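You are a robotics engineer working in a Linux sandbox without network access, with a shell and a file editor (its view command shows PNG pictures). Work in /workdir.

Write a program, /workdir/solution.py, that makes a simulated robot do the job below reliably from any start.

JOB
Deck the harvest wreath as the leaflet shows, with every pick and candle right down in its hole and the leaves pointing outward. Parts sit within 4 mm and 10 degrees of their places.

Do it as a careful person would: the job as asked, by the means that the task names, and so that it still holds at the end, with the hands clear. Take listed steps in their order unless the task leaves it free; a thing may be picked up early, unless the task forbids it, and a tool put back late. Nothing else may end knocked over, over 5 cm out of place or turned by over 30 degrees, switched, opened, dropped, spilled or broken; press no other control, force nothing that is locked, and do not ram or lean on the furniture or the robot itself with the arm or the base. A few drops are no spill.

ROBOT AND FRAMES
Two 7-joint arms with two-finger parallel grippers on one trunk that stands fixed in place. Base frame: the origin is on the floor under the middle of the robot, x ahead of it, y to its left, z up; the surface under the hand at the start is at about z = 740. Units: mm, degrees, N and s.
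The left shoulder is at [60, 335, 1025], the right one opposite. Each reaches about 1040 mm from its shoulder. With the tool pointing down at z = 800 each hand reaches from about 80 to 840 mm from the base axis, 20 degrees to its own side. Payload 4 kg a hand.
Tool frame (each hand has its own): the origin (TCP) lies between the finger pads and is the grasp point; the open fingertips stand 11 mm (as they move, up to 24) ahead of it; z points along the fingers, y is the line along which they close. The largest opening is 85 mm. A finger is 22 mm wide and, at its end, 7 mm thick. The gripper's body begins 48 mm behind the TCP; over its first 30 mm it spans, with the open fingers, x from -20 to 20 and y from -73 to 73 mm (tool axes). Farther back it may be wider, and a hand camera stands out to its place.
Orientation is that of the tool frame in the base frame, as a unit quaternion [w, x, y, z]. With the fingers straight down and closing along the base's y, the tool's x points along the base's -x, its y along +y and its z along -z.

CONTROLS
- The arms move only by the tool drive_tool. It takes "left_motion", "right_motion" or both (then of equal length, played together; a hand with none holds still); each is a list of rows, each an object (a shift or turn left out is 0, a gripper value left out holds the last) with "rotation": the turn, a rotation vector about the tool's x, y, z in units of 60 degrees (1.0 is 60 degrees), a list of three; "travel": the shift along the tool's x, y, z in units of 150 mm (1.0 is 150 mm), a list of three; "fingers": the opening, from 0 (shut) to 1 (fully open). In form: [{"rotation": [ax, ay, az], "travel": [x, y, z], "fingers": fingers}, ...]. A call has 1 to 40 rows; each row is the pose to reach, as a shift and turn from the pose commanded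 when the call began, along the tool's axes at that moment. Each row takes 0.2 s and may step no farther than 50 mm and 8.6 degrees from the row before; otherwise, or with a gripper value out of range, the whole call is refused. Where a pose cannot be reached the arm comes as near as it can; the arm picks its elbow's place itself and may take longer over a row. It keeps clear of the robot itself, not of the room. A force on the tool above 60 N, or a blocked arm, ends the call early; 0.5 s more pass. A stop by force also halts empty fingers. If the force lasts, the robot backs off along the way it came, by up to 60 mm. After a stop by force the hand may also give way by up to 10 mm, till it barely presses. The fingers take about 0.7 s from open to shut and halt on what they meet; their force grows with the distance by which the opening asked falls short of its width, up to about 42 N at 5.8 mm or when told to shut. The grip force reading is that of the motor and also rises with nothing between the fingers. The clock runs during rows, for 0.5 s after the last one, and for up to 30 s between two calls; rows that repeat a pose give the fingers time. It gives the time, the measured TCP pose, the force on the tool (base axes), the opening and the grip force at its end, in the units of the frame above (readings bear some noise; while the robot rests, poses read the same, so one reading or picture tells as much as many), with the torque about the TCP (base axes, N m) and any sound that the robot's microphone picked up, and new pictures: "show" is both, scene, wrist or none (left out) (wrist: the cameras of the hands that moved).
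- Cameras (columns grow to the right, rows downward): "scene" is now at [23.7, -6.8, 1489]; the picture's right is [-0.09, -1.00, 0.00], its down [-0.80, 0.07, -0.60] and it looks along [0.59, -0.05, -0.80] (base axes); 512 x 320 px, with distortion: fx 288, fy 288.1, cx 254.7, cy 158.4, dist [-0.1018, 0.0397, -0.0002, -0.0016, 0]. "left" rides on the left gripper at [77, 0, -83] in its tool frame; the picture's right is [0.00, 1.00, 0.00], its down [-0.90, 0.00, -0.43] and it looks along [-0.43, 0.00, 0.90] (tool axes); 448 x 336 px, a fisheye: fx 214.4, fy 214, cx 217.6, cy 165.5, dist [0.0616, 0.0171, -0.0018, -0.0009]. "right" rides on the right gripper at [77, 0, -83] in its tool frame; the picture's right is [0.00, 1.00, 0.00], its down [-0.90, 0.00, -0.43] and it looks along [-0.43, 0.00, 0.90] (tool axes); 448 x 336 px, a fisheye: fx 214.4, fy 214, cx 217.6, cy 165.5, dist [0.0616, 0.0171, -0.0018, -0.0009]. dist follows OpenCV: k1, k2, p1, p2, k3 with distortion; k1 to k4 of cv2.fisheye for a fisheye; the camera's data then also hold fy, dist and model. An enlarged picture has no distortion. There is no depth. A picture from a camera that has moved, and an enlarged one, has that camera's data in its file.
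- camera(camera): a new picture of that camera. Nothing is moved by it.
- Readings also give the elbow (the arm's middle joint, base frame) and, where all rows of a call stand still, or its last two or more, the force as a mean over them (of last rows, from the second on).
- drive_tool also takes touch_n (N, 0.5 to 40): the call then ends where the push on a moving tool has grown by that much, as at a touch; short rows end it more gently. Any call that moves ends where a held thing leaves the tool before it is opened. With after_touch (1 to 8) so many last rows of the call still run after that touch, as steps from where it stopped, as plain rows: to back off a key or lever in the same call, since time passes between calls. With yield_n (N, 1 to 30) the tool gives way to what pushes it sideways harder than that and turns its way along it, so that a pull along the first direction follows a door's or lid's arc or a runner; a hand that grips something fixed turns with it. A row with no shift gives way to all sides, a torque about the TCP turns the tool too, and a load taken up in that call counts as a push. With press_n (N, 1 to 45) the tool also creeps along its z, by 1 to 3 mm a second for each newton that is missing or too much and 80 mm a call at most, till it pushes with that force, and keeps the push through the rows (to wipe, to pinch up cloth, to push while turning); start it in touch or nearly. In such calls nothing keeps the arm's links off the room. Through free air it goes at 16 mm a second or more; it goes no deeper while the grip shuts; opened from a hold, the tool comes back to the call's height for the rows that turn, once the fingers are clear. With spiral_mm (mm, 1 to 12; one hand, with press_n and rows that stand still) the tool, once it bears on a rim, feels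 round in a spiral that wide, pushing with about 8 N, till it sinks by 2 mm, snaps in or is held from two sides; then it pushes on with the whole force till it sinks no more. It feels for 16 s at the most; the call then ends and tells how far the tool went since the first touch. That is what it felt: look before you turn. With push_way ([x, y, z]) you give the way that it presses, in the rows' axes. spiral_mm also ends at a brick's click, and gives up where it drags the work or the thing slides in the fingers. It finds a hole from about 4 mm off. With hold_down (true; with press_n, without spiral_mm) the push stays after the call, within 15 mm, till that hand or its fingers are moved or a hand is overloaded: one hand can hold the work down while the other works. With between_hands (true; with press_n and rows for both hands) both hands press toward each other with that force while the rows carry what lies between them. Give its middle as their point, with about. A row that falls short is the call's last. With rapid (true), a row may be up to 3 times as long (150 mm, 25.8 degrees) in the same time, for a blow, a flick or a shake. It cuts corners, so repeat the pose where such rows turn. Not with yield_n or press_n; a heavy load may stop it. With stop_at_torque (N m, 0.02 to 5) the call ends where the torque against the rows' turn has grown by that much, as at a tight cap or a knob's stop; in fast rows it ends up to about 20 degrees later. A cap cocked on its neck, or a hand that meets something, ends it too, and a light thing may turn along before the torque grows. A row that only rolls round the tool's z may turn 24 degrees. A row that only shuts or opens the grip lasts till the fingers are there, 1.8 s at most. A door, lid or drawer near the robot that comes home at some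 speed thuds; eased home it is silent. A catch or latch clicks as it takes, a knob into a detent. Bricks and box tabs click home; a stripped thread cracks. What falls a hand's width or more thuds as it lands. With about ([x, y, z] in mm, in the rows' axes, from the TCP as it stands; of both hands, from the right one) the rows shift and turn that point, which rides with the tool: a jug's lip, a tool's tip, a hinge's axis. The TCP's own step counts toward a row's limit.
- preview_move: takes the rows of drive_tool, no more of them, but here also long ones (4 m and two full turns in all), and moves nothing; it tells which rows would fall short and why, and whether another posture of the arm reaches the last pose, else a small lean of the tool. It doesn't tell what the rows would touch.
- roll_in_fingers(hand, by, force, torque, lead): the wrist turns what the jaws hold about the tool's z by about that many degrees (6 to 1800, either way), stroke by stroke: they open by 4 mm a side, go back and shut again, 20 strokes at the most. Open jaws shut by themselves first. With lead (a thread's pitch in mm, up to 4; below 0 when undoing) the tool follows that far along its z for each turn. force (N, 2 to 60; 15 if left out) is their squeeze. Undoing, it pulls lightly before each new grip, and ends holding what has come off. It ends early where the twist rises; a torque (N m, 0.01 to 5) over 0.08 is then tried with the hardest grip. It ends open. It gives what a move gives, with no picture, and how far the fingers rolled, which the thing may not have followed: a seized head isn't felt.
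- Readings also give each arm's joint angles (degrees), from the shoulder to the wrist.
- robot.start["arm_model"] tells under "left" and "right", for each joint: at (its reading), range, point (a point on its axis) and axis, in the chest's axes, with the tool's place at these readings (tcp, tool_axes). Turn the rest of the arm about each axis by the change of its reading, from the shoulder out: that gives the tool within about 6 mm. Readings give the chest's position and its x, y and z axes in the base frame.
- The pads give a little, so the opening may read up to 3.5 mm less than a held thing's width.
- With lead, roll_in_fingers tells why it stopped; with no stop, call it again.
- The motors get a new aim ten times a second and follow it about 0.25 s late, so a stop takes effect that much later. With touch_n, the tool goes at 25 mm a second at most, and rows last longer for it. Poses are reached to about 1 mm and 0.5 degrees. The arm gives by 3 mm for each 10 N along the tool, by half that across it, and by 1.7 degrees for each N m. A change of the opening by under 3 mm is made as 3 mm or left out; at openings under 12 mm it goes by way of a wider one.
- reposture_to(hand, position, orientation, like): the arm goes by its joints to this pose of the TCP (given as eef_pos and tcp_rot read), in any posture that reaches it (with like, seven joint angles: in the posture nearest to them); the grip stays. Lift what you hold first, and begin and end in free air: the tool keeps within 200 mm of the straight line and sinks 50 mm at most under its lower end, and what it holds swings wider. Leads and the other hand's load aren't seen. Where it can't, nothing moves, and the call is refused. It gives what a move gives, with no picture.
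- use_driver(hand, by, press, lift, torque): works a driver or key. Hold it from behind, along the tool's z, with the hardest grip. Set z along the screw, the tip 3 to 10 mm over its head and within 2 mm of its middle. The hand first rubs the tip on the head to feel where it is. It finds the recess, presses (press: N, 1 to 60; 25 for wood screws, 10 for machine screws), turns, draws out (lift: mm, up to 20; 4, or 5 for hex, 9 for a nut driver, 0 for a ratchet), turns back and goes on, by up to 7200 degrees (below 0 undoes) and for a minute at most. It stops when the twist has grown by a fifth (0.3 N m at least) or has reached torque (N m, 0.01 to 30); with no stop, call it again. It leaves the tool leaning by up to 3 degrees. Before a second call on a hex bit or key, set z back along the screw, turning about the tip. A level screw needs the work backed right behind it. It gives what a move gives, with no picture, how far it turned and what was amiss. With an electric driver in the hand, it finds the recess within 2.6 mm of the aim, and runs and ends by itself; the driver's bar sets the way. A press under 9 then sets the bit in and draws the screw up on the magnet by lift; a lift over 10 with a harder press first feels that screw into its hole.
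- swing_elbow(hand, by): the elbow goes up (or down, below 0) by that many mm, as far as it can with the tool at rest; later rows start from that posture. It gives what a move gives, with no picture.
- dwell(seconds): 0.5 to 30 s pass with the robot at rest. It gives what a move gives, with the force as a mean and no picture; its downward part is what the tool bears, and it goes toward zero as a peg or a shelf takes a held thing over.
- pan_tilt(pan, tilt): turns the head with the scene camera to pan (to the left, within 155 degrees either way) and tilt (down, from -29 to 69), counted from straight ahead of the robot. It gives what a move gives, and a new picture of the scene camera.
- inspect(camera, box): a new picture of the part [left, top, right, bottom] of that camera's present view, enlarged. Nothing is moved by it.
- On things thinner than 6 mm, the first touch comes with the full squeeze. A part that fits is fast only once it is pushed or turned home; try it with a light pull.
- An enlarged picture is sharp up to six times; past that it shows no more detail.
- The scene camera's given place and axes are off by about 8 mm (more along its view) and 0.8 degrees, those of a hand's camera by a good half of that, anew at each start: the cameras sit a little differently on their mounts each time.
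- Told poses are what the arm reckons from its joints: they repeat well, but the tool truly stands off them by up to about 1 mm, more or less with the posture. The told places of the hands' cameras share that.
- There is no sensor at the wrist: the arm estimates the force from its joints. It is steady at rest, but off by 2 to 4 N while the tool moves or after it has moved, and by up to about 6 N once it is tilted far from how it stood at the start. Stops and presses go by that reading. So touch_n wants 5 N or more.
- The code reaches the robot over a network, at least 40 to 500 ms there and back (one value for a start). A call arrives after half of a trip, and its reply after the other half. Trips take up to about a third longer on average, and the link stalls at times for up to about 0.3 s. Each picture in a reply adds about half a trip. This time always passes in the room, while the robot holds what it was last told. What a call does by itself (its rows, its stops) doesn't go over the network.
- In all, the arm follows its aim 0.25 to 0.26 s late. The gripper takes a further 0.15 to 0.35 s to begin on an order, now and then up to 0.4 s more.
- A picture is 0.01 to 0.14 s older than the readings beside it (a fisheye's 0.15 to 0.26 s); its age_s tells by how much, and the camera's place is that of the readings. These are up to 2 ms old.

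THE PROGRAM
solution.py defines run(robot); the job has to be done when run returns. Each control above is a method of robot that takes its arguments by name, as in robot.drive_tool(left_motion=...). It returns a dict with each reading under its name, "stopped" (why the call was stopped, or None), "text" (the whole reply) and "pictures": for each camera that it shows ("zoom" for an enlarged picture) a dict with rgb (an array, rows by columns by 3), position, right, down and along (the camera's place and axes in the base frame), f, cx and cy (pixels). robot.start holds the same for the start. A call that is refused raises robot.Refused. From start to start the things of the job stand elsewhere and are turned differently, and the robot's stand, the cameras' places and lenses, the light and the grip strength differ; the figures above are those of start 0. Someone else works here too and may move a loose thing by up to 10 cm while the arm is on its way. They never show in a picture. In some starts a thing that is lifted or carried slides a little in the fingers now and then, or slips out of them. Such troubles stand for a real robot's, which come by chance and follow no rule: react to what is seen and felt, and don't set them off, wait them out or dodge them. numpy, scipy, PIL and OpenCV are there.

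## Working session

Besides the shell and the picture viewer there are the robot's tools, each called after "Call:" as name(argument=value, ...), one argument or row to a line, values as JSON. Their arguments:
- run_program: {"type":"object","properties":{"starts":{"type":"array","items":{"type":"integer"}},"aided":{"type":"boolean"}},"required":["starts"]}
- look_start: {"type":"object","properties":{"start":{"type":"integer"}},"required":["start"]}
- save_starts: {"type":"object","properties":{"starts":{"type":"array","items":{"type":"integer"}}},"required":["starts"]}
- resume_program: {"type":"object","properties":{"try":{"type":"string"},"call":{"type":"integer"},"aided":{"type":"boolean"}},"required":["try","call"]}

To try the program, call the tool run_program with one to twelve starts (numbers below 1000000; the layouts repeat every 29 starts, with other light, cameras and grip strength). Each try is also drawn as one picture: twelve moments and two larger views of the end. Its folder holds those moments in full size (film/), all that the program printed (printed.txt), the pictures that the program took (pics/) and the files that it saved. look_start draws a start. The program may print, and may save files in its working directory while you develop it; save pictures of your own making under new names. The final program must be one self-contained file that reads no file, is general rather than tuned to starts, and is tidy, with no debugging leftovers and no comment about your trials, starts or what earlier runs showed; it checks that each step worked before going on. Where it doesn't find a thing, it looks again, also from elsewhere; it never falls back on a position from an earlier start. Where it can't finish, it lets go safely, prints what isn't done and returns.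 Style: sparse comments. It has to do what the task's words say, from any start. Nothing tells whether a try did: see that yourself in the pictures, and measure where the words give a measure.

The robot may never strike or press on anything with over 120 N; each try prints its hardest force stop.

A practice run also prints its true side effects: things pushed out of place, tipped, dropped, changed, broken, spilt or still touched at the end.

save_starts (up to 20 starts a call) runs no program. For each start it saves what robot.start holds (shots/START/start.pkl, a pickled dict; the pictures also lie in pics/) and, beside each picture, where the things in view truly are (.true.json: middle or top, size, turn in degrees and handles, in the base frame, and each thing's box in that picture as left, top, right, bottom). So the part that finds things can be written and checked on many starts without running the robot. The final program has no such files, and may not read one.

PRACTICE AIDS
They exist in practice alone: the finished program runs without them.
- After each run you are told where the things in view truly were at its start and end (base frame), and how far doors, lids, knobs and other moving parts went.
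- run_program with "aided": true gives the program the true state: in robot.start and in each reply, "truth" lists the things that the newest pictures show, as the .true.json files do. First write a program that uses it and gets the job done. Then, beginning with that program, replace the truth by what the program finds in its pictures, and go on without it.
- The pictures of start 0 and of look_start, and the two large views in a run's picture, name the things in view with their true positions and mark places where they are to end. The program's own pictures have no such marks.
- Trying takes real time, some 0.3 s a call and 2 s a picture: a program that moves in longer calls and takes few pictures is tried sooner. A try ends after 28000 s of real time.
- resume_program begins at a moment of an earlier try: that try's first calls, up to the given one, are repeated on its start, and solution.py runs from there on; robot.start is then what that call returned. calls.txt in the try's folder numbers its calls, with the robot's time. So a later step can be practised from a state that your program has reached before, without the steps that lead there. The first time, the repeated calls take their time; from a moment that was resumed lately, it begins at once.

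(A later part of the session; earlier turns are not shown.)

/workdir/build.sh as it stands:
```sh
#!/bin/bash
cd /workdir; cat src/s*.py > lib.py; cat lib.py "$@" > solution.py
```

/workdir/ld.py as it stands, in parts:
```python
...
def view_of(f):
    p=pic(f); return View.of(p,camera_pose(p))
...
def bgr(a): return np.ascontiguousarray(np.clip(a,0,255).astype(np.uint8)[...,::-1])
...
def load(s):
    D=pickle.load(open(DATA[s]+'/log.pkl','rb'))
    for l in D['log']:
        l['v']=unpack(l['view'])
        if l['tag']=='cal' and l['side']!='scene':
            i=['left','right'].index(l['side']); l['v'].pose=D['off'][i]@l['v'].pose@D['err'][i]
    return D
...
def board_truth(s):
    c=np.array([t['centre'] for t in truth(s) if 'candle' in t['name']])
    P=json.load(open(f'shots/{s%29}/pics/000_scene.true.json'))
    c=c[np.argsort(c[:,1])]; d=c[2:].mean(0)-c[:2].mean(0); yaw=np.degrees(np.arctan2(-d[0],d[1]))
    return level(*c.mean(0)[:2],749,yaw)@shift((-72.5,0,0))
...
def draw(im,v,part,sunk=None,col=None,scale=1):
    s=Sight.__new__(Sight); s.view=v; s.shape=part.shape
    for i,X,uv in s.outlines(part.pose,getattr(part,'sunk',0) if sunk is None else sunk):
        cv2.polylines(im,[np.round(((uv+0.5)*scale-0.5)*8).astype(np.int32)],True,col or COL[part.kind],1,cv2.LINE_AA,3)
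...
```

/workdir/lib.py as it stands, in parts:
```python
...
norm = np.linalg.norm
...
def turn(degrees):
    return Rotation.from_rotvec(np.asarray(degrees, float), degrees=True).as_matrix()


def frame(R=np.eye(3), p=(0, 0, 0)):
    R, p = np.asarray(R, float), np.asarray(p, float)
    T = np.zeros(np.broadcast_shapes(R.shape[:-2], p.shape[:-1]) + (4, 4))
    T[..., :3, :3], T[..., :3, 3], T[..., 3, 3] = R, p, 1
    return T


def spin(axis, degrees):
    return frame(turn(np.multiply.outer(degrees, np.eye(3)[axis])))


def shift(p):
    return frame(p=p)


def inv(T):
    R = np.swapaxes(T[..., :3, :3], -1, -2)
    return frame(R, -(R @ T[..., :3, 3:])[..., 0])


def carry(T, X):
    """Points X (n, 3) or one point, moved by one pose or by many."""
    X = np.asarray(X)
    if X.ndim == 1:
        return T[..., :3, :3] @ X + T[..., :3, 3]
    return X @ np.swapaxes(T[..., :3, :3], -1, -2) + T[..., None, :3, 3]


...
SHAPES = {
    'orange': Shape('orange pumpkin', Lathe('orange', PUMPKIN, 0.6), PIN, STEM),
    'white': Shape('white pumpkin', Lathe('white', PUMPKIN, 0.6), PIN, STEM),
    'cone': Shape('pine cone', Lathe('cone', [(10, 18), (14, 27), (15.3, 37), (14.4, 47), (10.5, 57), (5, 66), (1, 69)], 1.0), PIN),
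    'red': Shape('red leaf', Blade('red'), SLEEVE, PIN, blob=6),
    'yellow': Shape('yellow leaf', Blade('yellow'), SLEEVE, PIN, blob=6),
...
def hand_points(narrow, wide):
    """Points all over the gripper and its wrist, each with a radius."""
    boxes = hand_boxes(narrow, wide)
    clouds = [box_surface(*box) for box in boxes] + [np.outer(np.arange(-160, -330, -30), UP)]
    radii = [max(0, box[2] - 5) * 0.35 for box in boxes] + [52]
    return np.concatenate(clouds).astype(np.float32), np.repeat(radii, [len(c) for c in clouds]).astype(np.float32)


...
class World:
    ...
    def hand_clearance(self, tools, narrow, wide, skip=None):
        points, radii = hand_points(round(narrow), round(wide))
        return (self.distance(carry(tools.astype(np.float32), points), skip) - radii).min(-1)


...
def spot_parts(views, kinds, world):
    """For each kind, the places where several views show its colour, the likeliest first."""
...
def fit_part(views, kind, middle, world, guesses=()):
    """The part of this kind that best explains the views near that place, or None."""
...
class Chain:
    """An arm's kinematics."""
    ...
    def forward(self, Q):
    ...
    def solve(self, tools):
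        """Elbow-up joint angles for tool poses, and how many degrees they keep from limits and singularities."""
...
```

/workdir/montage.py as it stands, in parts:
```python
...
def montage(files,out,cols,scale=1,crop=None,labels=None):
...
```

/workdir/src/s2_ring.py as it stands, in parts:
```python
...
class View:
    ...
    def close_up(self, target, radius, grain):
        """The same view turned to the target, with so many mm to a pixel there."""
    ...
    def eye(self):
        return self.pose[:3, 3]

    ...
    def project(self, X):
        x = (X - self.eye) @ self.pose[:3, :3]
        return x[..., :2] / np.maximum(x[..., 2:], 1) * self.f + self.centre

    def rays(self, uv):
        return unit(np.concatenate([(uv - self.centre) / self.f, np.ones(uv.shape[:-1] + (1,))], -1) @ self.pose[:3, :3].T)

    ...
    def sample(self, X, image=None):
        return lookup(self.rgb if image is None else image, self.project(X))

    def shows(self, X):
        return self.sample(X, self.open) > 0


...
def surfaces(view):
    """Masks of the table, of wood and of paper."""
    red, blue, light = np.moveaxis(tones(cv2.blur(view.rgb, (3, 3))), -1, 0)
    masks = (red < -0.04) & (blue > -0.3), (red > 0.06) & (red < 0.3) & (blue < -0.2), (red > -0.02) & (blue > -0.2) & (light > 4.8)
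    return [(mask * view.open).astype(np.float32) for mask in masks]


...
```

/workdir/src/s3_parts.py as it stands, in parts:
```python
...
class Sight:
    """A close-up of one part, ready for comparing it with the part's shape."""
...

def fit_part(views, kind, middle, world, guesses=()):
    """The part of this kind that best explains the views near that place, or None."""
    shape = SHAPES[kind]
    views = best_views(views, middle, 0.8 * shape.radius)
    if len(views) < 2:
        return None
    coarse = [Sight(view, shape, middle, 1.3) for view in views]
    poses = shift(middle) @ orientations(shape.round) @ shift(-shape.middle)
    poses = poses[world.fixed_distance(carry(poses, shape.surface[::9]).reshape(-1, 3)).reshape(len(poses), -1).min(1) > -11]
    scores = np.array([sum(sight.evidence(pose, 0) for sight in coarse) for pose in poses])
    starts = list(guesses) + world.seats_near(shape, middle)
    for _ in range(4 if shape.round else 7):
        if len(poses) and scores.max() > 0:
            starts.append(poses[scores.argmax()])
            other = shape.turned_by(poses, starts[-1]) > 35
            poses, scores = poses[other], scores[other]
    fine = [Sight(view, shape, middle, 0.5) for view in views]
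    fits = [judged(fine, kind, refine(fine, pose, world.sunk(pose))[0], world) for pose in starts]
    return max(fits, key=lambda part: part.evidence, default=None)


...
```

```bash
cd /workdir && cat src/s4_arm.py src/s6_setup.py dev.py e4.py ld.py
```

```text
# ---------------------------------------------------------------- arms

class Trouble(Exception):
    """A step did not work out; the caller looks again and goes on."""


class Chain:
    """An arm's kinematics."""
    REST = np.array([-10.0, 25, -45, 85, 15, 80, 0])

    def __init__(self, start, side):
        model = start['arm_model'][side]
        chest = frame(np.array(start['chest axes']).T, start['chest position'])
        self.zero, self.limits = np.array(model['at']), np.array(model['range'])
        self.points = carry(chest, np.array(model['point']))
        self.axes = unit(model['axis']) @ chest[:3, :3].T
        self.tool = chest @ frame(np.array(model['tool_axes']).T, model['tcp'])
        self.cross = np.array([np.cross(np.eye(3), axis) for axis in self.axes])

    def forward(self, Q):
        R, t = np.eye(3), np.zeros((len(Q), 3))
        joints, axes = np.empty((2, len(Q), 7, 3))
        for i, a in enumerate(np.radians(Q - self.zero).T[..., None, None]):
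            joints[:, i], axes[:, i] = R @ self.points[i] + t, R @ self.axes[i]
            R = R @ (np.eye(3) + np.sin(a) * self.cross[i] + (1 - np.cos(a)) * self.cross[i] @ self.cross[i])
            t = joints[:, i] - R @ self.points[i]
        return frame(R, t) @ self.tool, joints, axes

    def solve(self, tools):
        """Elbow-up joint angles for tool poses, and how many degrees they keep from limits and singularities."""
        Q = np.tile(self.REST, (len(tools), 1))
        lo, hi = self.limits.T
        for i in range(45):
            T, joints, axes = self.forward(Q)
            lean = unit(np.cross(T[:, :3, 2], tools[:, :3, 2])) * np.radians(angle(T[:, :3, 2], tools[:, :3, 2]))[:, None]
            error = np.c_[(tools[:, :3, 3] - T[:, :3, 3]) / 300, lean]
            J = np.concatenate([np.cross(axes, T[:, None, :3, 3] - joints) / 300, axes], 2).swapaxes(1, 2)
            pushed = np.maximum(Q - hi + 25, 0) + np.minimum(Q - lo - 25, 0)
            ease = np.radians(((self.REST - Q) * (0.2, 0.2, 0.2, 0, 0.06, 0, 0) - pushed * (0.4, 0.4, 0.4, 0, 0.4, 0.6, 0)) * (i < 37))
            wanted = error - (J @ ease[..., None])[..., 0]
            step = ease + (J.swapaxes(1, 2) @ np.linalg.solve(J @ J.swapaxes(1, 2) + 2e-3 * np.eye(6), wanted[..., None]))[..., 0]
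            step *= np.minimum(1, 0.3 / np.maximum(np.abs(step).max(1, keepdims=True), 1e-9))
            Q[:, :6] = np.clip(Q + np.degrees(step), lo, hi)[:, :6]
        T, _, axes = self.forward(Q)
        roll = np.arctan2((np.cross(T[:, :3, 0], tools[:, :3, 0]) * axes[:, 6]).sum(1), (T[:, :3, 0] * tools[:, :3, 0]).sum(1))
        Q[:, 6] = wrap(Q[:, 6] + np.degrees(roll))
        room = np.minimum(Q - lo, hi - Q) - (0, 0, 0, 3, 0, 0, 8)
        room = np.minimum(room.min(1), np.abs(Q[:, 5]) - 8)
        return Q, np.where(norm(error, axis=1) < 0.005, room, -99)

    def balls(self, Q):
        """Points along the upper arm and forearm, whose radius is about 55 mm."""
        joints = self.forward(Q)[1]
        s = np.linspace(0, 1, 7)[:, None]
        return np.concatenate([joints[:, a, None] * (1 - s) + joints[:, b, None] * s for a, b in ((2, 3), (3, 5))], 1)


class Arm:
    def __init__(self, robot, readings, side):
        self.robot, self.readings, self.side = robot, readings, side
        self.sign = 1 if side == 'left' else -1
        self.chain = Chain(robot.start, side)
        self.lens = robot.start['pictures'][side]
        self.offset, self.error = np.eye(4), np.eye(4)
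        self.told_mount = inv(self.tool) @ camera_pose(self.lens)
        self.home = frame(turn((0, 180, 0)), (330, self.sign * 480, 1080)) @ spin(2, 90.0)
        self.world = self.other = None
        self.held = None
        self.settled = True

    @property
    def tool(self):
        w, x, y, z = self.readings[self.side + '_tcp_rot']
        return self.offset @ frame(Rotation.from_quat((x, y, z, w)).as_matrix(), self.readings[self.side + '_eef_pos'])

    @property
    def mount(self):
        return self.told_mount @ self.error

    @property
    def joints(self):
        return np.array(self.readings[self.side + '_joint angles'])

    @property
    def opening(self):
        return float(np.clip(self.readings[self.side + '_opening'], 0, 85))

    def call(self, control, **arguments):
        try:
            reply = control(**arguments)
        except self.robot.Refused as refusal:
            raise Trouble(f'{self.side} arm refused: {refusal}')
        self.readings.update(reply)
        self.settled = False
        if self.held and 'left the tool' in (reply['stopped'] or ''):
            raise Trouble(f'the {self.held.shape.name} slipped out')
        return reply

    def slide(self, goal=None, opening=None, step=15.0, hold=1, **options):
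        """A straight move. True if it ran to its end."""
        move = inv(self.tool) @ (self.tool if goal is None else goal)
        rotation = Rotation.from_matrix(move[:3, :3]).as_rotvec(degrees=True)
        n = int(np.clip(np.ceil(max(norm(move[:3, 3]) / step, norm(rotation) / 6)), 1, 40 - hold))
        rows = [{'travel': list(move[:3, 3] * s / 150), 'rotation': list(rotation * s / 60)}
                for s in np.minimum(np.arange(1, n + hold + 1) / n, 1)]
        if opening is not None:
            rows[0]['fingers'] = float(np.clip(opening / 85, 0, 1))
        return not self.call(self.robot.drive_tool, **{self.side + '_motion': rows}, **options)['stopped']

    def fingers(self, opening):
        return self.slide(opening=opening, hold=5)

    def spheres(self, Q):
        """The whole arm as coarse spheres: centres for each posture, and radii."""
        hand = np.array([(0, 28, 0, 36), (0, -28, 0, 36), (0, 42, -55, 44), (0, -42, -55, 44), (0, 0, -110, 58), (72, 0, -95, 34),
                         (45, 0, -160, 58), (0, 0, -210, 55), (0, 0, -260, 55)], float)
        balls = self.chain.balls(Q)
        return np.concatenate([carry(self.chain.forward(Q)[0], hand[:, :3]), balls], 1), np.r_[hand[:, 3], [58] * balls.shape[1]]

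    def gap_to_other(self, Q, other_Q=None):
        mine, r = self.spheres(Q)
        theirs, s = self.other.spheres(self.other.joints[None] if other_Q is None else other_Q)
        return (norm(mine[:, :, None] - theirs[:, None], axis=-1) - r[:, None] - s).min((1, 2))

    def clearance(self, Q, tools=None, opening=None):
        """How far the arm and what it holds keep from the things on the table, for each posture."""
        tools = self.chain.forward(Q)[0] if tools is None else tools
        opening = self.opening if opening is None else opening
        room = np.minimum(self.world.hand_clearance(tools, opening, opening), self.world.distance(self.chain.balls(Q)).min(1) - 58)
        if self.held:
            room = np.minimum(room, self.world.distance(carry(tools @ self.held.pose, self.held.shape.surface)).min(1))
        return room

    def raised(self, tool, height):
        out = tool[:3, 3] - self.chain.points[1]
        back = 0.6 * height * np.clip((norm(out[:2]) - 450) / 150, 0, 1)
        return shift(height * UP - back * unit(out * (1, 1, 0))) @ tool

    def route(self, goal, gap):
        """Poses and postures that lead to the goal with straight joint moves between them, or None."""
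        lifts = (0, 45, 100, 180)
        poses = np.array([self.raised(T, h) for T in (self.tool, goal) for h in lifts] + [self.home])
        Q, room = self.chain.solve(poses)
        Q[0], room[0] = self.joints, 1
        if room[4] < 0:
            return None
        ends = self.clearance(Q[[0, 4]])
        gap = min(gap, self.gap_to_other(Q[:1])[0] - 3)

        @lru_cache(maxsize=None)
        def free(a, b):
            path = np.linspace(Q[a], Q[b], int(np.abs((Q[b] - Q[a]) * (1, 1, 1, 1, 0.5, 0.5, 0.2)).max() / 1.5) + 3)
            needed = np.minimum(12, np.minimum(ends[0] if a == 0 else 99, ends[1] if b == 4 else 99) - 2.5)
            heights = self.chain.forward(path)[0][:, 2, 3]
            return (heights.min() > min(heights[0], heights[-1]) - 40 and self.gap_to_other(path).min() > gap
                    and self.clearance(path).min() > needed)

        options = sorted(itertools.product(range(4), range(4, 8)), key=lambda o: lifts[o[0]] + lifts[o[1] - 4])
        for middle in ((), (8,)):
            for a, b in options:
                stops = list(dict.fromkeys((0, a, *middle, b, 4)))
                if (room[stops] >= 0).all() and all(free(*leg) for leg in zip(stops, stops[1:])):
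                    return [(poses[i], Q[i]) for i in stops[1:]]
        return None

    def travel(self, goal, gap=40.0):
        """A move through free air; the other arm makes way where it has to."""
        if norm(goal[:3, 3] - self.tool[:3, 3]) < 2 and rotation_between(goal, self.tool) < 1:
            return
        stops = self.route(goal, gap)
        if stops is None and gap > 10 and not self.other.held:
            self.other.travel(self.other.home, gap=10)
            stops = self.route(goal, gap)
        if stops is None:
            raise Trouble(f'no clear way for the {self.side} arm')
        for pose, posture in stops:
            told = inv(self.offset) @ pose
            x, y, z, w = Rotation.from_matrix(told[:3, :3]).as_quat().tolist()
            reply = self.call(self.robot.reposture_to, hand=self.side, position=told[:3, 3].tolist(),
                              orientation=[w, x, y, z], like=posture.tolist())
            if reply['stopped']:
                raise Trouble(f'{self.side} arm {reply["stopped"]}')

    def shoot(self, target, radius):
        """An enlarged picture of a ball around the target, once both arms are at rest."""
        if not (self.settled and self.other.settled):
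            self.call(self.robot.dwell, seconds=0.5)
            self.settled = self.other.settled = True
        lens = self.lens
        x = carry(inv(self.tool @ self.mount), target)
        off = np.radians(angle(x, UP))
        middle = unit(x[:2]) * lens['f'] * off * (1 + lens['dist'][0] * off ** 2) + (lens['cx'], lens['cy'])
        half = max(lens['f'] * np.arctan(radius / norm(x)), 37)
        size = np.array(lens['rgb'].shape[1::-1])
        middle = np.clip(middle, 20, size - 20)
        box = np.r_[np.maximum(middle - half, 0), np.minimum(middle + half, size)]
        picture = self.robot.inspect(camera=self.side, box=np.round(box).astype(int).tolist())['pictures']['zoom']
        view = View.of(picture, self.offset @ camera_pose(picture) @ self.error)
        for arm in (self, self.other):
            view.hide_hand(arm.tool, arm.opening)
        return view

    def looks(self, target, radius, distance, count, twist=0.0):
        """Pictures of the target from well separated directions; twist also varies the camera's roll."""
        sights = np.concatenate([[-UP]] + [circle(n) * np.sin(a) - UP * np.cos(a) for n, a in ((8, 0.3), (12, 0.56))])
        cameras = (frame(p=target - sights * distance) @ pointing(sights))[:, None] @ spin(2, np.arange(0, 360, 30.0))
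        tools = cameras.reshape(-1, 4, 4) @ spin(0, -13.0) @ inv(self.mount)
        sights = np.repeat(sights, 12, 0)
        Q, room = self.chain.solve(tools)
        usable, taken = room > 4, []
        while len(taken) < count and usable.any():
            cost = (np.abs(Q - self.joints) * (1, 1, 1, 1, 1, 1, 0.6)).max(1) / 12 + np.maximum(15 - room, 0) / 4
            if taken:
                cost -= np.min([np.minimum(angle(sights, sights[i]), 45) + twist * np.minimum(np.abs(Q[:, 6] - Q[i, 6]), 90)
                                for i in taken], 0)
            else:
                cost -= angle(sights, -UP) / 4
            i = np.argmin(np.where(usable, cost, np.inf))
            usable[i] = False
            if self.clearance(Q[i:i + 1])[0] < 20:
                continue
            try:
                self.travel(tools[i])
            except Trouble:
                usable &= rotation_between(tools, tools[i]) > 35
                continue
            taken.append(i)
            yield self.shoot(target, radius)


# ---------------------------------------------------------------- the job

class Bench:
    """Finds the ring, the board and the parts, and keeps the world up to date."""

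    def __init__(self, robot):
        self.robot = robot
        readings = dict(robot.start)
        self.arms = left, right = [Arm(robot, readings, side) for side in ('left', 'right')]
        left.other, right.other = right, left
        self.head = robot.start['pictures']['scene']
        self.world = None

    def nearest_arm(self, point):
        return self.arms[int(point[1] < 0)]

    def overview(self, target, radius):
        """An enlarged picture from the head."""
        head = self.head
        x = carry(inv(camera_pose(head)), target)
        size = np.array(head['rgb'].shape[1::-1])
        middle = np.clip(x[:2] / x[2] * head['f'] + (head['cx'], head['cy']), 30, size - 30)
        half = head['f'] * radius / x[2] * np.array([1, 0.625])
        box = np.r_[np.maximum(middle - half, 0), np.minimum(middle + half, size)]
        picture = self.robot.inspect(camera='scene', box=np.round(box).astype(int).tolist())['pictures']['zoom']
        return View.of(picture, camera_pose(picture))

    def set_up(self):
        ahead = np.array([620.0, 0, RING_TOP])
        ring = spot_ring(self.overview(ahead, 600), ahead, 300)
        self.world = World(ring)
        for arm in self.arms:
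            arm.world = self.world
        for arm in self.arms:
            arm.fingers(85)
        rings = [self.calibrate(arm) for arm in self.arms]
        self.world.ring = level(*np.mean(rings, 0)[:3, 3], heading(rings[0]) + wrap(heading(rings[1]) - heading(rings[0]), 90) / 2)
        self.world.board[2, 3] = self.world.ring[2, 3] - RING_HEIGHT
        for arm, ring in zip(self.arms, rings):
            arm.offset = shift(self.world.ring[:3, 3] - ring[:3, 3])

    def calibrate(self, arm):
        ring, sightings = self.world.ring, []
        for view in arm.looks(ring[:3, 3], 145, 300, 8, twist=0.3):
            rough = spot_ring(view, ring[:3, 3], 40)
            if rough is None:
                continue
            rough = level(*rough[:3, 3], heading(ring) + wrap(heading(rough) - heading(ring), 90))
            holes, centres = find_rims(view, rough, 6)
            if len(holes) >= 8:
                sightings.append((view, holes, view.project(centres)))
            if len(sightings) == 4:
                break
        if len(sightings) < 3:
            raise Trouble("the ring's holes were not found")
        ring, arm.error = calibrate(sightings, ring)
        return ring


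# ---- dev only
import pickle, time
LOG=[]
_shoot=Arm.shoot
def pack(v):
    return dict(rgb=v.rgb.astype(np.uint8),f=v.f,centre=v.centre,pose=v.pose.copy(),open=np.packbits(v.open))
def shoot(self,target,radius):
    v=_shoot(self,target,radius); v.n=len(LOG)
    LOG.append(dict(view=pack(v),side=self.side,target=np.array(target),radius=radius,t=self.readings['t'],tool=self.tool,other=self.other.tool,opening=self.opening,oopening=self.other.opening,tag=TAG[0],error=self.error.copy()))
    return v
Arm.shoot=shoot
TAG=['']
_ov=Bench.overview
def overview(self,t,r):
    v=_ov(self,t,r); LOG.append(dict(view=pack(v),side='scene',target=t,radius=r,tag=TAG[0])); return v
Bench.overview=overview
def run(robot):
    b=Bench(robot); TAG[0]='cal'; t0=time.process_time()
    try:
        b.set_up(); w=b.world
        print('ring',np.round(w.ring[:3,3],1),round(heading(w.ring),1),[ (np.round(a.offset[:3,3],1).tolist(),np.round(a.error[:3,3],1).tolist()) for a in b.arms],time.process_time()-t0)
        for arm in b.arms[::-1]:
            for k,(x,y,r) in enumerate([(-125,255,150),(75,225,125)]):
                TAG[0]=f'tile {arm.side} {k}'
                n=len(list(arm.looks(carry(w.board,np.array([x,y*arm.sign,10.])),r,310,3)))
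        for a in b.arms: a.travel(a.home)
        TAG[0]='home'; b.overview(w.ring[:3,3],520)
        print('t',b.arms[0].readings['t'],time.process_time()-t0)
    finally:
        pickle.dump(dict(log=LOG,ring=b.world.ring,err=[a.error for a in b.arms],off=[a.offset for a in b.arms]),open('log.pkl','wb'))
import json,cv2,numpy as np,glob,pickle
from lib import *
from montage import montage
def pic(f):
    j=json.load(open(f.replace('.png','.json'))); j['rgb']=cv2.imread(f)[...,::-1].copy(); return j
def view_of(f):
    p=pic(f); return View.of(p,camera_pose(p))
def unpack(d):
    v=View.of(dict(rgb=d['rgb'],f=d['f'],cx=d['centre'][0],cy=d['centre'][1]),d['pose'].copy())
    v.open=np.unpackbits(d['open'])[:v.open.size].reshape(v.open.shape); return v
def bgr(a): return np.ascontiguousarray(np.clip(a,0,255).astype(np.uint8)[...,::-1])
DATA={int(d.split('start')[1]):d for d in glob.glob('runs/009_*')+glob.glob('runs/010_*')}
def load(s):
    D=pickle.load(open(DATA[s]+'/log.pkl','rb'))
    for l in D['log']:
        l['v']=unpack(l['view'])
        if l['tag']=='cal' and l['side']!='scene':
            i=['left','right'].index(l['side']); l['v'].pose=D['off'][i]@l['v'].pose@D['err'][i]
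    return D
def truth(s):
    return json.load(open(f'shots/{s%29}/pics/000_scene.true.json'))['things']
def rect(v,T,x0,x1,y0,y1,res=0.5,grid=10):
    xs=np.arange(x1,x0,-res); ys=np.arange(y1,y0,-res)
    X=carry(T,lattice(xs,ys,[0]).reshape(-1,3)).reshape(len(xs),len(ys),3)
    im=bgr(v.sample(X)); 
    if grid:
        o=im.copy()
        for x in range(int(np.ceil(x0/grid))*grid,int(x1)+1,grid):
            r=int(round((x1-x)/res)); cv2.line(o,(0,r),(im.shape[1],r),(255,0,0) if x%50 else (0,0,255),1)
        for y in range(int(np.ceil(y0/grid))*grid,int(y1)+1,grid):
            c=int(round((y1-y)/res)); cv2.line(o,(c,0),(c,im.shape[0]),(255,0,0) if y%50 else (0,0,255),1)
        im=cv2.addWeighted(im,0.75,o,0.25,0)
        for x in range(int(np.ceil(x0/50))*50,int(x1)+1,50): cv2.putText(im,str(x),(2,int((x1-x)/res)-2),0,0.45,(0,255,255),1)
        for y in range(int(np.ceil(y0/50))*50,int(y1)+1,50): cv2.putText(im,str(y),(int((y1-y)/res)+2,12),0,0.45,(0,255,255),1)
    return im
def board_truth(s):
    c=np.array([t['centre'] for t in truth(s) if 'candle' in t['name']])
    P=json.load(open(f'shots/{s%29}/pics/000_scene.true.json'))
    c=c[np.argsort(c[:,1])]; d=c[2:].mean(0)-c[:2].mean(0); yaw=np.degrees(np.arctan2(-d[0],d[1]))
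    return level(*c.mean(0)[:2],749,yaw)@shift((-72.5,0,0))
KIND={'beeswax candle':'candle','red leaf pick':'red','yellow leaf pick':'yellow','orange pumpkin pick':'orange','white pumpkin pick':'white','pine cone pick':'cone'}
CEN={'candle':(0,0,43.5),'red':(17.5,0,28.5),'yellow':(17.5,0,28.5),'orange':(0,0,26.2),'white':(0,0,26.2),'cone':(0,0,32.5)}
def true_pose(t):
    k=KIND[t['name']]
    if t['tilt']<=1: R=spin(2,t['yaw']+90.)
    elif k in('red','yellow') and t['tilt']==55 and t['centre'][2]==745: R=spin(2,t['yaw']+90.)@spin(1,55.)
    else: return None
    return shift(t['centre'])@R@shift(-np.array(CEN[k],float))
COL=dict(orange=(0,128,255),white=(255,0,255),cone=(255,255,0),red=(255,0,0),yellow=(255,0,0),candle=(0,160,0))
def draw(im,v,part,sunk=None,col=None,scale=1):
    s=Sight.__new__(Sight); s.view=v; s.shape=part.shape
    for i,X,uv in s.outlines(part.pose,getattr(part,'sunk',0) if sunk is None else sunk):
        cv2.polylines(im,[np.round(((uv+0.5)*scale-0.5)*8).astype(np.int32)],True,col or COL[part.kind],1,cv2.LINE_AA,3)
def match(part,s):
    c=carry(part.pose,np.array(CEN[part.kind],float))
    ts=[t for t in truth(s)[1:] if KIND[t['name']]==part.kind]
    t=min(ts,key=lambda t:norm(c-t['centre'])); d=c-t['centre']
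    yaw=np.degrees(np.arctan2(-part.pose[1,1],-part.pose[0,1]))
    return t,d,part.tilt-t['tilt'],(0 if part.shape.round else wrap(yaw-t['yaw']))
```

```bash
cd /workdir && cat t2.py t3.py showlog.py montage.py; ls /tmp/views* 2>/dev/null; ls start0/pics shots/0/pics; cat start0/pics/000_scene.json | head -c 1500
```

```text
from ld import *
import sys,time
from multiprocessing import Pool
np.set_printoptions(precision=1,suppress=True,linewidth=200)
def one(s):
    D=pickle.load(open(DATA[s]+'/log.pkl','rb')); rings=[]; V=[]
    for side in ('left','right'):
        S=[]; L=[l for l in D['log'] if l['side']==side]
        for l in L:
            l['v']=v=unpack(l['view'])
            if l['tag']=='cal':
                h,c=find_ring(v,D['ring'],range(16),40); S.append((v,h,v.project(c)))
            else: v.pose=inv(D['off'][side=='right'])@v.pose@inv(D['err'][side=='right'])
        r,e=calibrate(S,D['ring']); rings.append((r,e,L))
    ring=level(*(rings[0][0][:3,3]+rings[1][0][:3,3])/2,(heading(rings[0][0])+heading(rings[1][0]))/2)
    for r,e,L in rings:
        for l in L: l['v'].pose=shift(ring[:3,3]-r[:3,3])@l['v'].pose@e; V.append(l['v'])
    w=World(ring); t0=time.process_time()
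    w.board=find_board(V,w.board); w.leaflet=find_leaflet(V,w.board@shift((170,0,-9))); w.leaflet_width=215
    d=inv(board_truth(s))@w.board; f=inv(w.board)@w.leaflet; t1=time.process_time()
    out=[]
    for kind,C in spot_parts(V,list(SHAPES),w):
            for c in C[:10]:
                p=fit_part(V,kind,c,w)
                if p is None: continue
                p.shape=None; out.append((s,'',c,p))
    print(s,'board',d[:3,3],round(heading(d),2),'leaflet',f[:2,3],round(heading(f),1),'n',len(out),'t %.1f %.1f'%(t1-t0,time.process_time()-t1),flush=True)
    pickle.dump((V,w),open(f'/tmp/views{s}.pkl','wb'))
    return out
if __name__=='__main__':
    with Pool(2) as P: R=sum(P.map(one,list(map(int,sys.argv[1:])) or sorted(DATA)),[])
    pickle.dump(R,open('fits.pkl','wb'))
from ld import *
np.set_printoptions(precision=1,suppress=True,linewidth=200)
R=pickle.load(open('fits.pkl','rb')); best={}; bad=[]
for s,tag,c,p in R:
    p.shape=SHAPES[p.kind]; t,d,dt,dy=match(p,s)
    b=carry(inv(board_truth(s)),p.middle)
    if p.kind=='cone' and b[0]>70 and b[1]<0 and norm(d)>20: key=(s,'farcone'); d=d*0; dt=p.tilt if p.sunk else 0
    elif norm(d)<8: key=(s,tuple(t['centre']))
    else: bad.append((s,tag,p)); continue
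    if key not in best or (len(p.shares),p.evidence)>(len(best[key][0].shares),best[key][0].evidence): best[key]=(p,t,d,dt,dy,tag)
for s in sorted({r[0] for r in R}):
    for t in truth(s)[1:]:
        if (s,tuple(t['centre'])) not in best: print('MISSED',s,t['name'],t['centre'],t['tilt'])
for kind in SHAPES:
    E=np.array([(norm(d),abs(dt),abs(dy),p.quality,p.evidence) for p,t,d,dt,dy,_ in best.values() if p.kind==kind])
    print(kind,len(E),'pos %.1f/%.1f tilt %.1f/%.1f yaw %.1f/%.1f'%tuple(np.c_[E.mean(0),E.max(0)][:3].ravel()),'q min %.2f'%E[:,3].min(),'ev min %.0f'%E[:,4].min(),'| false:',sorted([(round(float(p.quality),2),int(p.evidence)) for s,tag,p in bad if p.kind==kind])[-5:])
show=[]
for (s,_),(p,t,d,dt,dy,tag) in best.items():
    if norm(d)>3.5 or abs(dt)>8 or abs(dy)>6 or p.quality<0.6:
        print(s,p.kind,t['centre'],'tilt',t['tilt'],d,'%+.0f %+.0f q %.2f n %d sunk %.0f'%(dt,dy,p.quality,len(p.shares),p.sunk)); show.append((s,tag,p))
show+=[b for b in bad if b[2].quality>0.55]
ims=[];lab=[]
for s,tag,p in show[:18]:
    for v in (best_views(pickle.load(open(f'/tmp/views{s}.pkl','rb'))[0],p.middle,20)*2)[:3]:
            c=v.close_up(p.middle,50,0.48); im=bgr(c.rgb); draw(im,c,p); ims.append(im); lab.append(f'{s} {p.kind} {p.quality:.2f}')
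if ims: montage(ims,'v/a.png',9,labels=lab)
from ld import *
import sys
L=pickle.load(open(sys.argv[1]+'/log.pkl','rb'))['log']
sel=[l for l in L if (len(sys.argv)<3 or any(l['tag'].startswith(a) for a in sys.argv[2].split(',')))]
montage([bgr(l['view']['rgb']) for l in sel],sys.argv[3] if len(sys.argv)>3 else 'v/a.png',int(sys.argv[4]) if len(sys.argv)>4 else 4,float(sys.argv[5]) if len(sys.argv)>5 else 1,labels=[l['tag']+' '+str(L.index(l)) if 0 else l['tag'] for l in sel])
import sys,cv2,numpy as np
def montage(files,out,cols,scale=1,crop=None,labels=None):
    ims=[]
    for i,f in enumerate(files):
        im=cv2.imread(f) if isinstance(f,str) else f
        if crop: im=im[crop[1]:crop[3],crop[0]:crop[2]]
        im=cv2.resize(im,None,fx=scale,fy=scale,interpolation=cv2.INTER_CUBIC)
        if labels: cv2.putText(im,str(labels[i]),(3,15),0,0.5,(0,255,255),1)
        ims.append(im)
    h=max(i.shape[0] for i in ims); w=max(i.shape[1] for i in ims)
    rows=(len(ims)+cols-1)//cols
    M=np.zeros((rows*h,cols*w,3),np.uint8)
    for i,im in enumerate(ims):
        M[i//cols*h:i//cols*h+im.shape[0],i%cols*w:i%cols*w+im.shape[1]]=im
    cv2.imwrite(out,M)
/tmp/views29.pkl
/tmp/views30.pkl
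/tmp/views31.pkl
/tmp/views32.pkl
/tmp/views33.pkl
/tmp/views34.pkl
/tmp/views35.pkl
/tmp/views37.pkl
/tmp/views38.pkl
/tmp/views39.pkl
/tmp/views40.pkl
/tmp/views51.pkl
/tmp/views54.pkl
/tmp/views56.pkl
shots/0/pics:
000_left.json
000_left.png
000_left.true.json
000_right.json
000_right.png
000_right.true.json
000_scene.json
000_scene.png
000_scene.true.json

start0/pics:
000_left.json
000_left.png
000_right.json
000_right.png
000_scene.json
000_scene.png
{"position": [23.7, -6.8, 1489.0], "right": [-0.0854, -0.9963, 0.0], "down": [-0.8001, 0.0686, -0.596], "along": [0.5938, -0.0509, -0.803], "f": 288.0, "cx": 254.7, "cy": 158.4, "fy": 288.1, "dist": [-0.1018, 0.0397, -0.0002, -0.0016, 0], "model": "radial", "age_s": 0.044}
```

View /workdir/start0/pics/000_scene.png

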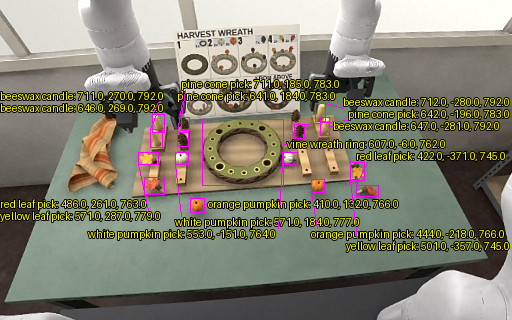

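```bash
cd /workdir && export OMP_NUM_THREADS=1 OPENBLAS_NUM_THREADS=1 && cat > t.py <<'EOF'
from ld import *
np.set_printoptions(precision=1,suppress=True,linewidth=200)
ims=[];lab=[]
for s,kind,c in ((34,'red',(493,284,758)),(39,'yellow',(628,254,763))):
    V,w=pickle.load(open(f'/tmp/views{s}.pkl','rb'))
    for k,C in spot_parts(V,[kind],w):
        print(s,k,C)
        for x in C:
            if norm(x-c)<50:
                p=fit_part(V,kind,x,w); print(x,p.middle,p.tilt,p.quality,p.evidence)
    p=fit_part(V,kind,np.array(c,float),w); print('true',p.middle,p.tilt,p.quality,p.evidence)
    for v in V:
        if v.shows(np.array([c],float))[0]:
            cu=v.close_up(np.array(c,float),55,0.5); im=bgr(cu.rgb); draw(im,cu,p); ims.append(im); lab.append(str(s))
montage(ims,'v/a.png',6,labels=lab)
EOF
python t.py
```

```text
34 red [[ 499.2 -319.   753.7]
 [ 492.3  291.9  783.7]]
[492.3 291.9 783.7] [490.6 295.8 768.2] 125.86285129926019 0.30604961270712816 700.5536341453512
true [491.1 294.5 762.7] 54.36424853914845 0.8165365644585593 1165.7793596701424
39 yellow [[ 641.  -305.2  763.2]
 [ 635.8  254.8  773.2]]
[635.8 254.8 773.2] [636.  263.  769.3] 42.966529924863224 0.3177460569667705 457.4600655889998
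true [626.2 262.7 771.1] 36.85175527279229 0.8539046589973569 1237.055821118474
```

View /workdir/v/a.png

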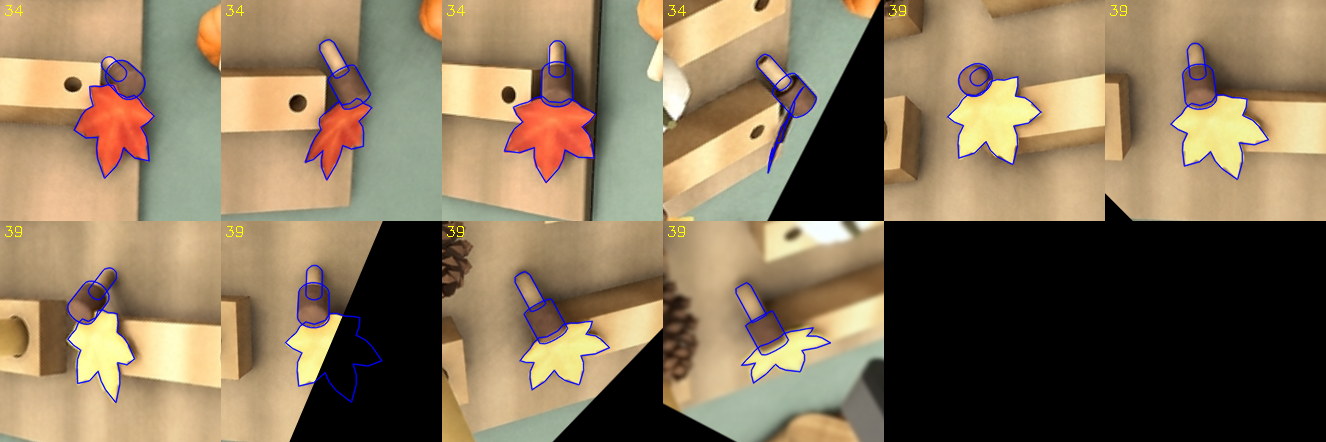

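```bash
cd /workdir && export OMP_NUM_THREADS=1 OPENBLAS_NUM_THREADS=1 && python - <<'EOF'
s=open('src/s3_parts.py').read()
s=s.replace('''def fit_part(views, kind, middle, world, guesses=()):''','''def centred(sights, middle):
    """The point that lies in the middle of the part's colour in all sights."""
    for _ in range(4):
        A, b = 0.01 * np.eye(3), 0.01 * middle
        for sight in sights:
            uv = np.argwhere(sight.odds[0] > 0.3)[:, ::-1]
            weights = np.exp(-(norm(uv - sight.view.project(middle), axis=1) * sight.grain / 24) ** 4)
            if weights.sum() > 20:
                ray = sight.view.rays(weights @ uv / weights.sum())
                across = np.eye(3) - np.outer(ray, ray)
                A, b = A + across, b + across @ sight.view.eye
        middle = np.linalg.solve(A, b)
    return middle


def fit_part(views, kind, middle, world, guesses=()):''')
s=s.replace('''    coarse = [Sight(view, shape, middle, 1.3) for view in views]
''','''    coarse = [Sight(view, shape, middle, 1.3) for view in views]
    if not shape.round:
        middle = centred(coarse, middle)
''')
open('src/s3_parts.py','w').write(s)
EOF
./build.sh && python t2.py && python t3.py
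```

```text
29 board [-0.   0.4  0.7] 0.07 leaflet [170.4 -12. ] 0.4 n 18 t 0.1 8.3
31 board [-0.  -0.1  0.6] 0.06 leaflet [166.3 -96. ] 1.8 n 19 t 0.2 9.0
30 board [-0.2  0.8  0.8] 0.03 leaflet [176.4  -8. ] 0.5 n 18 t 0.1 8.7
32 board [-0.1  0.5  0.6] 0.01 leaflet [172.4  20. ] -0.0 n 19 t 0.1 8.9
33 board [ 0.4  1.2 -0.1] 0.07 leaflet [174.5   0. ] -0.0 n 22 t 0.1 8.1
35 board [ 0.2 -0.5  0.3] -0.04 leaflet [175.3  -0. ] -0.1 n 19 t 0.1 10.2
34 board [0.2 1.  0.7] -0.03 leaflet [176.2  -4.1] 2.7 n 19 t 0.1 9.5
37 board [-0.1 -0.   0.8] 0.02 leaflet [174.4   0. ] 0.2 n 19 t 0.2 10.8
38 board [-0.7  0.   0.8] -0.05 leaflet [175.   8.] 0.4 n 19 t 0.1 8.7
40 board [ 0.6 -0.   1.1] -0.06 leaflet [167.8  -4. ] 0.5 n 19 t 0.1 9.7
39 board [ 0.9 -0.2  0.2] 0.02 leaflet [174.9   0. ] -0.0 n 19 t 0.1 10.2
51 board [-0.6  0.9  0.4] 0.1 leaflet [167.5   7.9] 0.8 n 17 t 0.1 9.0
54 board [ 0.3 -0.5 -0. ] -0.04 leaflet [171.2 -40. ] 2.1 n 20 t 0.1 7.4
56 board [-0.7  0.2 -0.2] 0.04 leaflet [174.5   0. ] -0.0 n 17 t 0.1 7.8
orange 28 pos 1.1/1.8 tilt 2.1/5.0 yaw 0.0/0.0 q min 0.80 ev min 1045 | false: [(0.55, 789)]
white 28 pos 1.4/2.8 tilt 2.3/5.9 yaw 0.0/0.0 q min 0.78 ev min 1153 | false: [(0.44, 68), (0.48, 409)]
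cone 56 pos 1.0/2.8 tilt 2.7/9.1 yaw 0.0/0.0 q min 0.59 ev min 792 | false: [(0.25, -568), (0.29, -448), (0.3, -437), (0.33, -392), (0.39, 364)]
red 28 pos 1.2/2.2 tilt 1.4/2.7 yaw 0.4/0.9 q min 0.75 ev min 1072 | false: []
yellow 28 pos 0.9/1.5 tilt 0.9/2.2 yaw 0.4/1.5 q min 0.70 ev min 872 | false: []
candle 56 pos 1.4/2.7 tilt 0.8/1.4 yaw 0.0/0.0 q min 0.78 ev min 818 | false: [(0.19, -13), (0.26, -768), (0.26, 145), (0.27, -14), (0.5, 138)]
37 cone [640.0, -205.0, 783.0] tilt 0 [-0.  -1.4 -0.2] +9 +0 q 0.78 n 4 sunk 20
56 cone [665.0, -157.0, 765.0] tilt 90 [ 0. -0.  0.] +0 +0 q 0.59 n 4 sunk 0
```

```bash
cd /workdir && export OMP_NUM_THREADS=1 OPENBLAS_NUM_THREADS=1
cat > t.py <<'EOF'
from ld import *
import time
np.set_printoptions(precision=1,suppress=True,linewidth=200)
st=pickle.load(open('shots/0/start.pkl','rb'))
c=Chain(st,'left'); print(c.limits.T); 
T,J,A=c.forward(np.array([c.REST,[0,0,0,0,0,0,0.]])); print(carry(inv(T[0]),J[0])); print(J[1]); print(T[1])
print(len(hand_points(36,44)[0]))
V,w=pickle.load(open('/tmp/views29.pkl','rb'))
R=pickle.load(open('fits.pkl','rb'))
for s,_,_,p in R:
    p.shape=SHAPES[p.kind]
    if s==29 and p.quality>0.57: w.parts.append(p)
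tools=shift(w.parts[0].middle)@spin(1,180.)@spin(2,np.arange(100)*3.6)
t=time.process_time(); w.hand_clearance(tools,36,44); print('clr',time.process_time()-t)
t=time.process_time(); c.solve(tools); print('ik',time.process_time()-t)
rng=np.random.default_rng(0); n=3000
tools=shift(rng.uniform((350,-400,750),(850,400,900),(n,3)))@frame(turn(rng.normal(0,25,(n,3))*(1,1,0)))@spin(1,180.)@spin(2,rng.uniform(0,360,n))
t=time.process_time(); Q,room=c.solve(tools); print('ik',time.process_time()-t)
for L in (230,250,270,290,310):
    d=norm(carry(tools,np.array([0,0,-L]))-c.points[1],axis=1); ok=room>-50
    print(L,np.percentile(d[ok],[99,99.9,100]),np.percentile(d[~ok&(d>600)],[1,5,20]))
d=norm(carry(tools,np.array([0,0,-270]))-c.points[1],axis=1)
for a in range(500,860,20):
    m=(d>a)&(d<a+20); print(a,m.sum(),(room[m]>0).mean().round(2),np.median(Q[m,3]).round(0),end=' | ')
for s in (0,9,12,19):
    v=view_of(f'shots/{s}/pics/000_scene.png'); B=board_truth(s)
    tb=surfaces(v)[0]; xs=np.arange(100,500,5.); X=np.c_[xs,xs*0+B[1,3],xs*0+740]
    print('\nfront edge',s,xs[v.sample(X,tb)>0.5].min(),B[0,3])
EOF
python t.py
```

```text
[[-175. -126. -175.    2. -175. -117. -175.]
 [ 175.  126.  175.  145.  175.  117.  175.]]
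[[-402.2   97.9  159.6]
 [-412.   100.4   31.4]
 [-363.3   41.6 -164.8]
 [-309.9   -6.4 -362.5]
 [-104.3   -0.3 -328. ]
 [   0.    -0.1 -309.5]
 [   0.     0.  -142.1]]
[[  59.9  330.   896.6]
 [  59.8  335.4 1025. ]
 [  59.9  341.8 1235.4]
 [  59.8  335.4 1445.8]
 [  59.8  329.1 1654.2]
 [  59.9  328.8 1760.1]
 [  59.9  328.7 1927.5]]
[[  -1.     0.    -0.    59.9]
 [  -0.    -1.    -0.   328.7]
 [  -0.    -0.     1.  2069.6]
 [   0.     0.     0.     1. ]]
2010
clr 0.096896604
ik 0.023380748000000007
ik 0.369440863
230 [748.3 777.9 782.1] [666.9 718.7 765.6]
250 [741.1 764.1 767.7] [679.5 725.7 766.8]
270 [736.6 751.5 753.6] [692.7 734.  768.4]
290 [733.8 743.1 743.6] [706.7 739.6 771.5]
310 [735.  738.4 740. ] [720.9 743.9 775. ]
500 87 0.93 92.0 | 520 90 0.87 89.0 | 540 83 0.92 84.0 | 560 83 0.87 77.0 | 580 86 0.93 71.0 | 600 110 0.92 68.0 | 620 86 0.93 63.0 | 640 107 0.92 54.0 | 660 123 0.89 48.0 | 680 126 0.85 39.0 | 700 123 0.84 28.0 | 720 126 0.47 6.0 | 740 138 0.07 2.0 | 760 100 0.0 2.0 | 780 96 0.0 2.0 | 800 111 0.0 2.0 | 820 104 0.0 2.0 | 840 91 0.0 2.0 | 
front edge 0 190.0 606.5001198344137

front edge 9 100.0 705.0004793340893

front edge 12 190.0 605.0

front edge 19 285.0 705.0
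```

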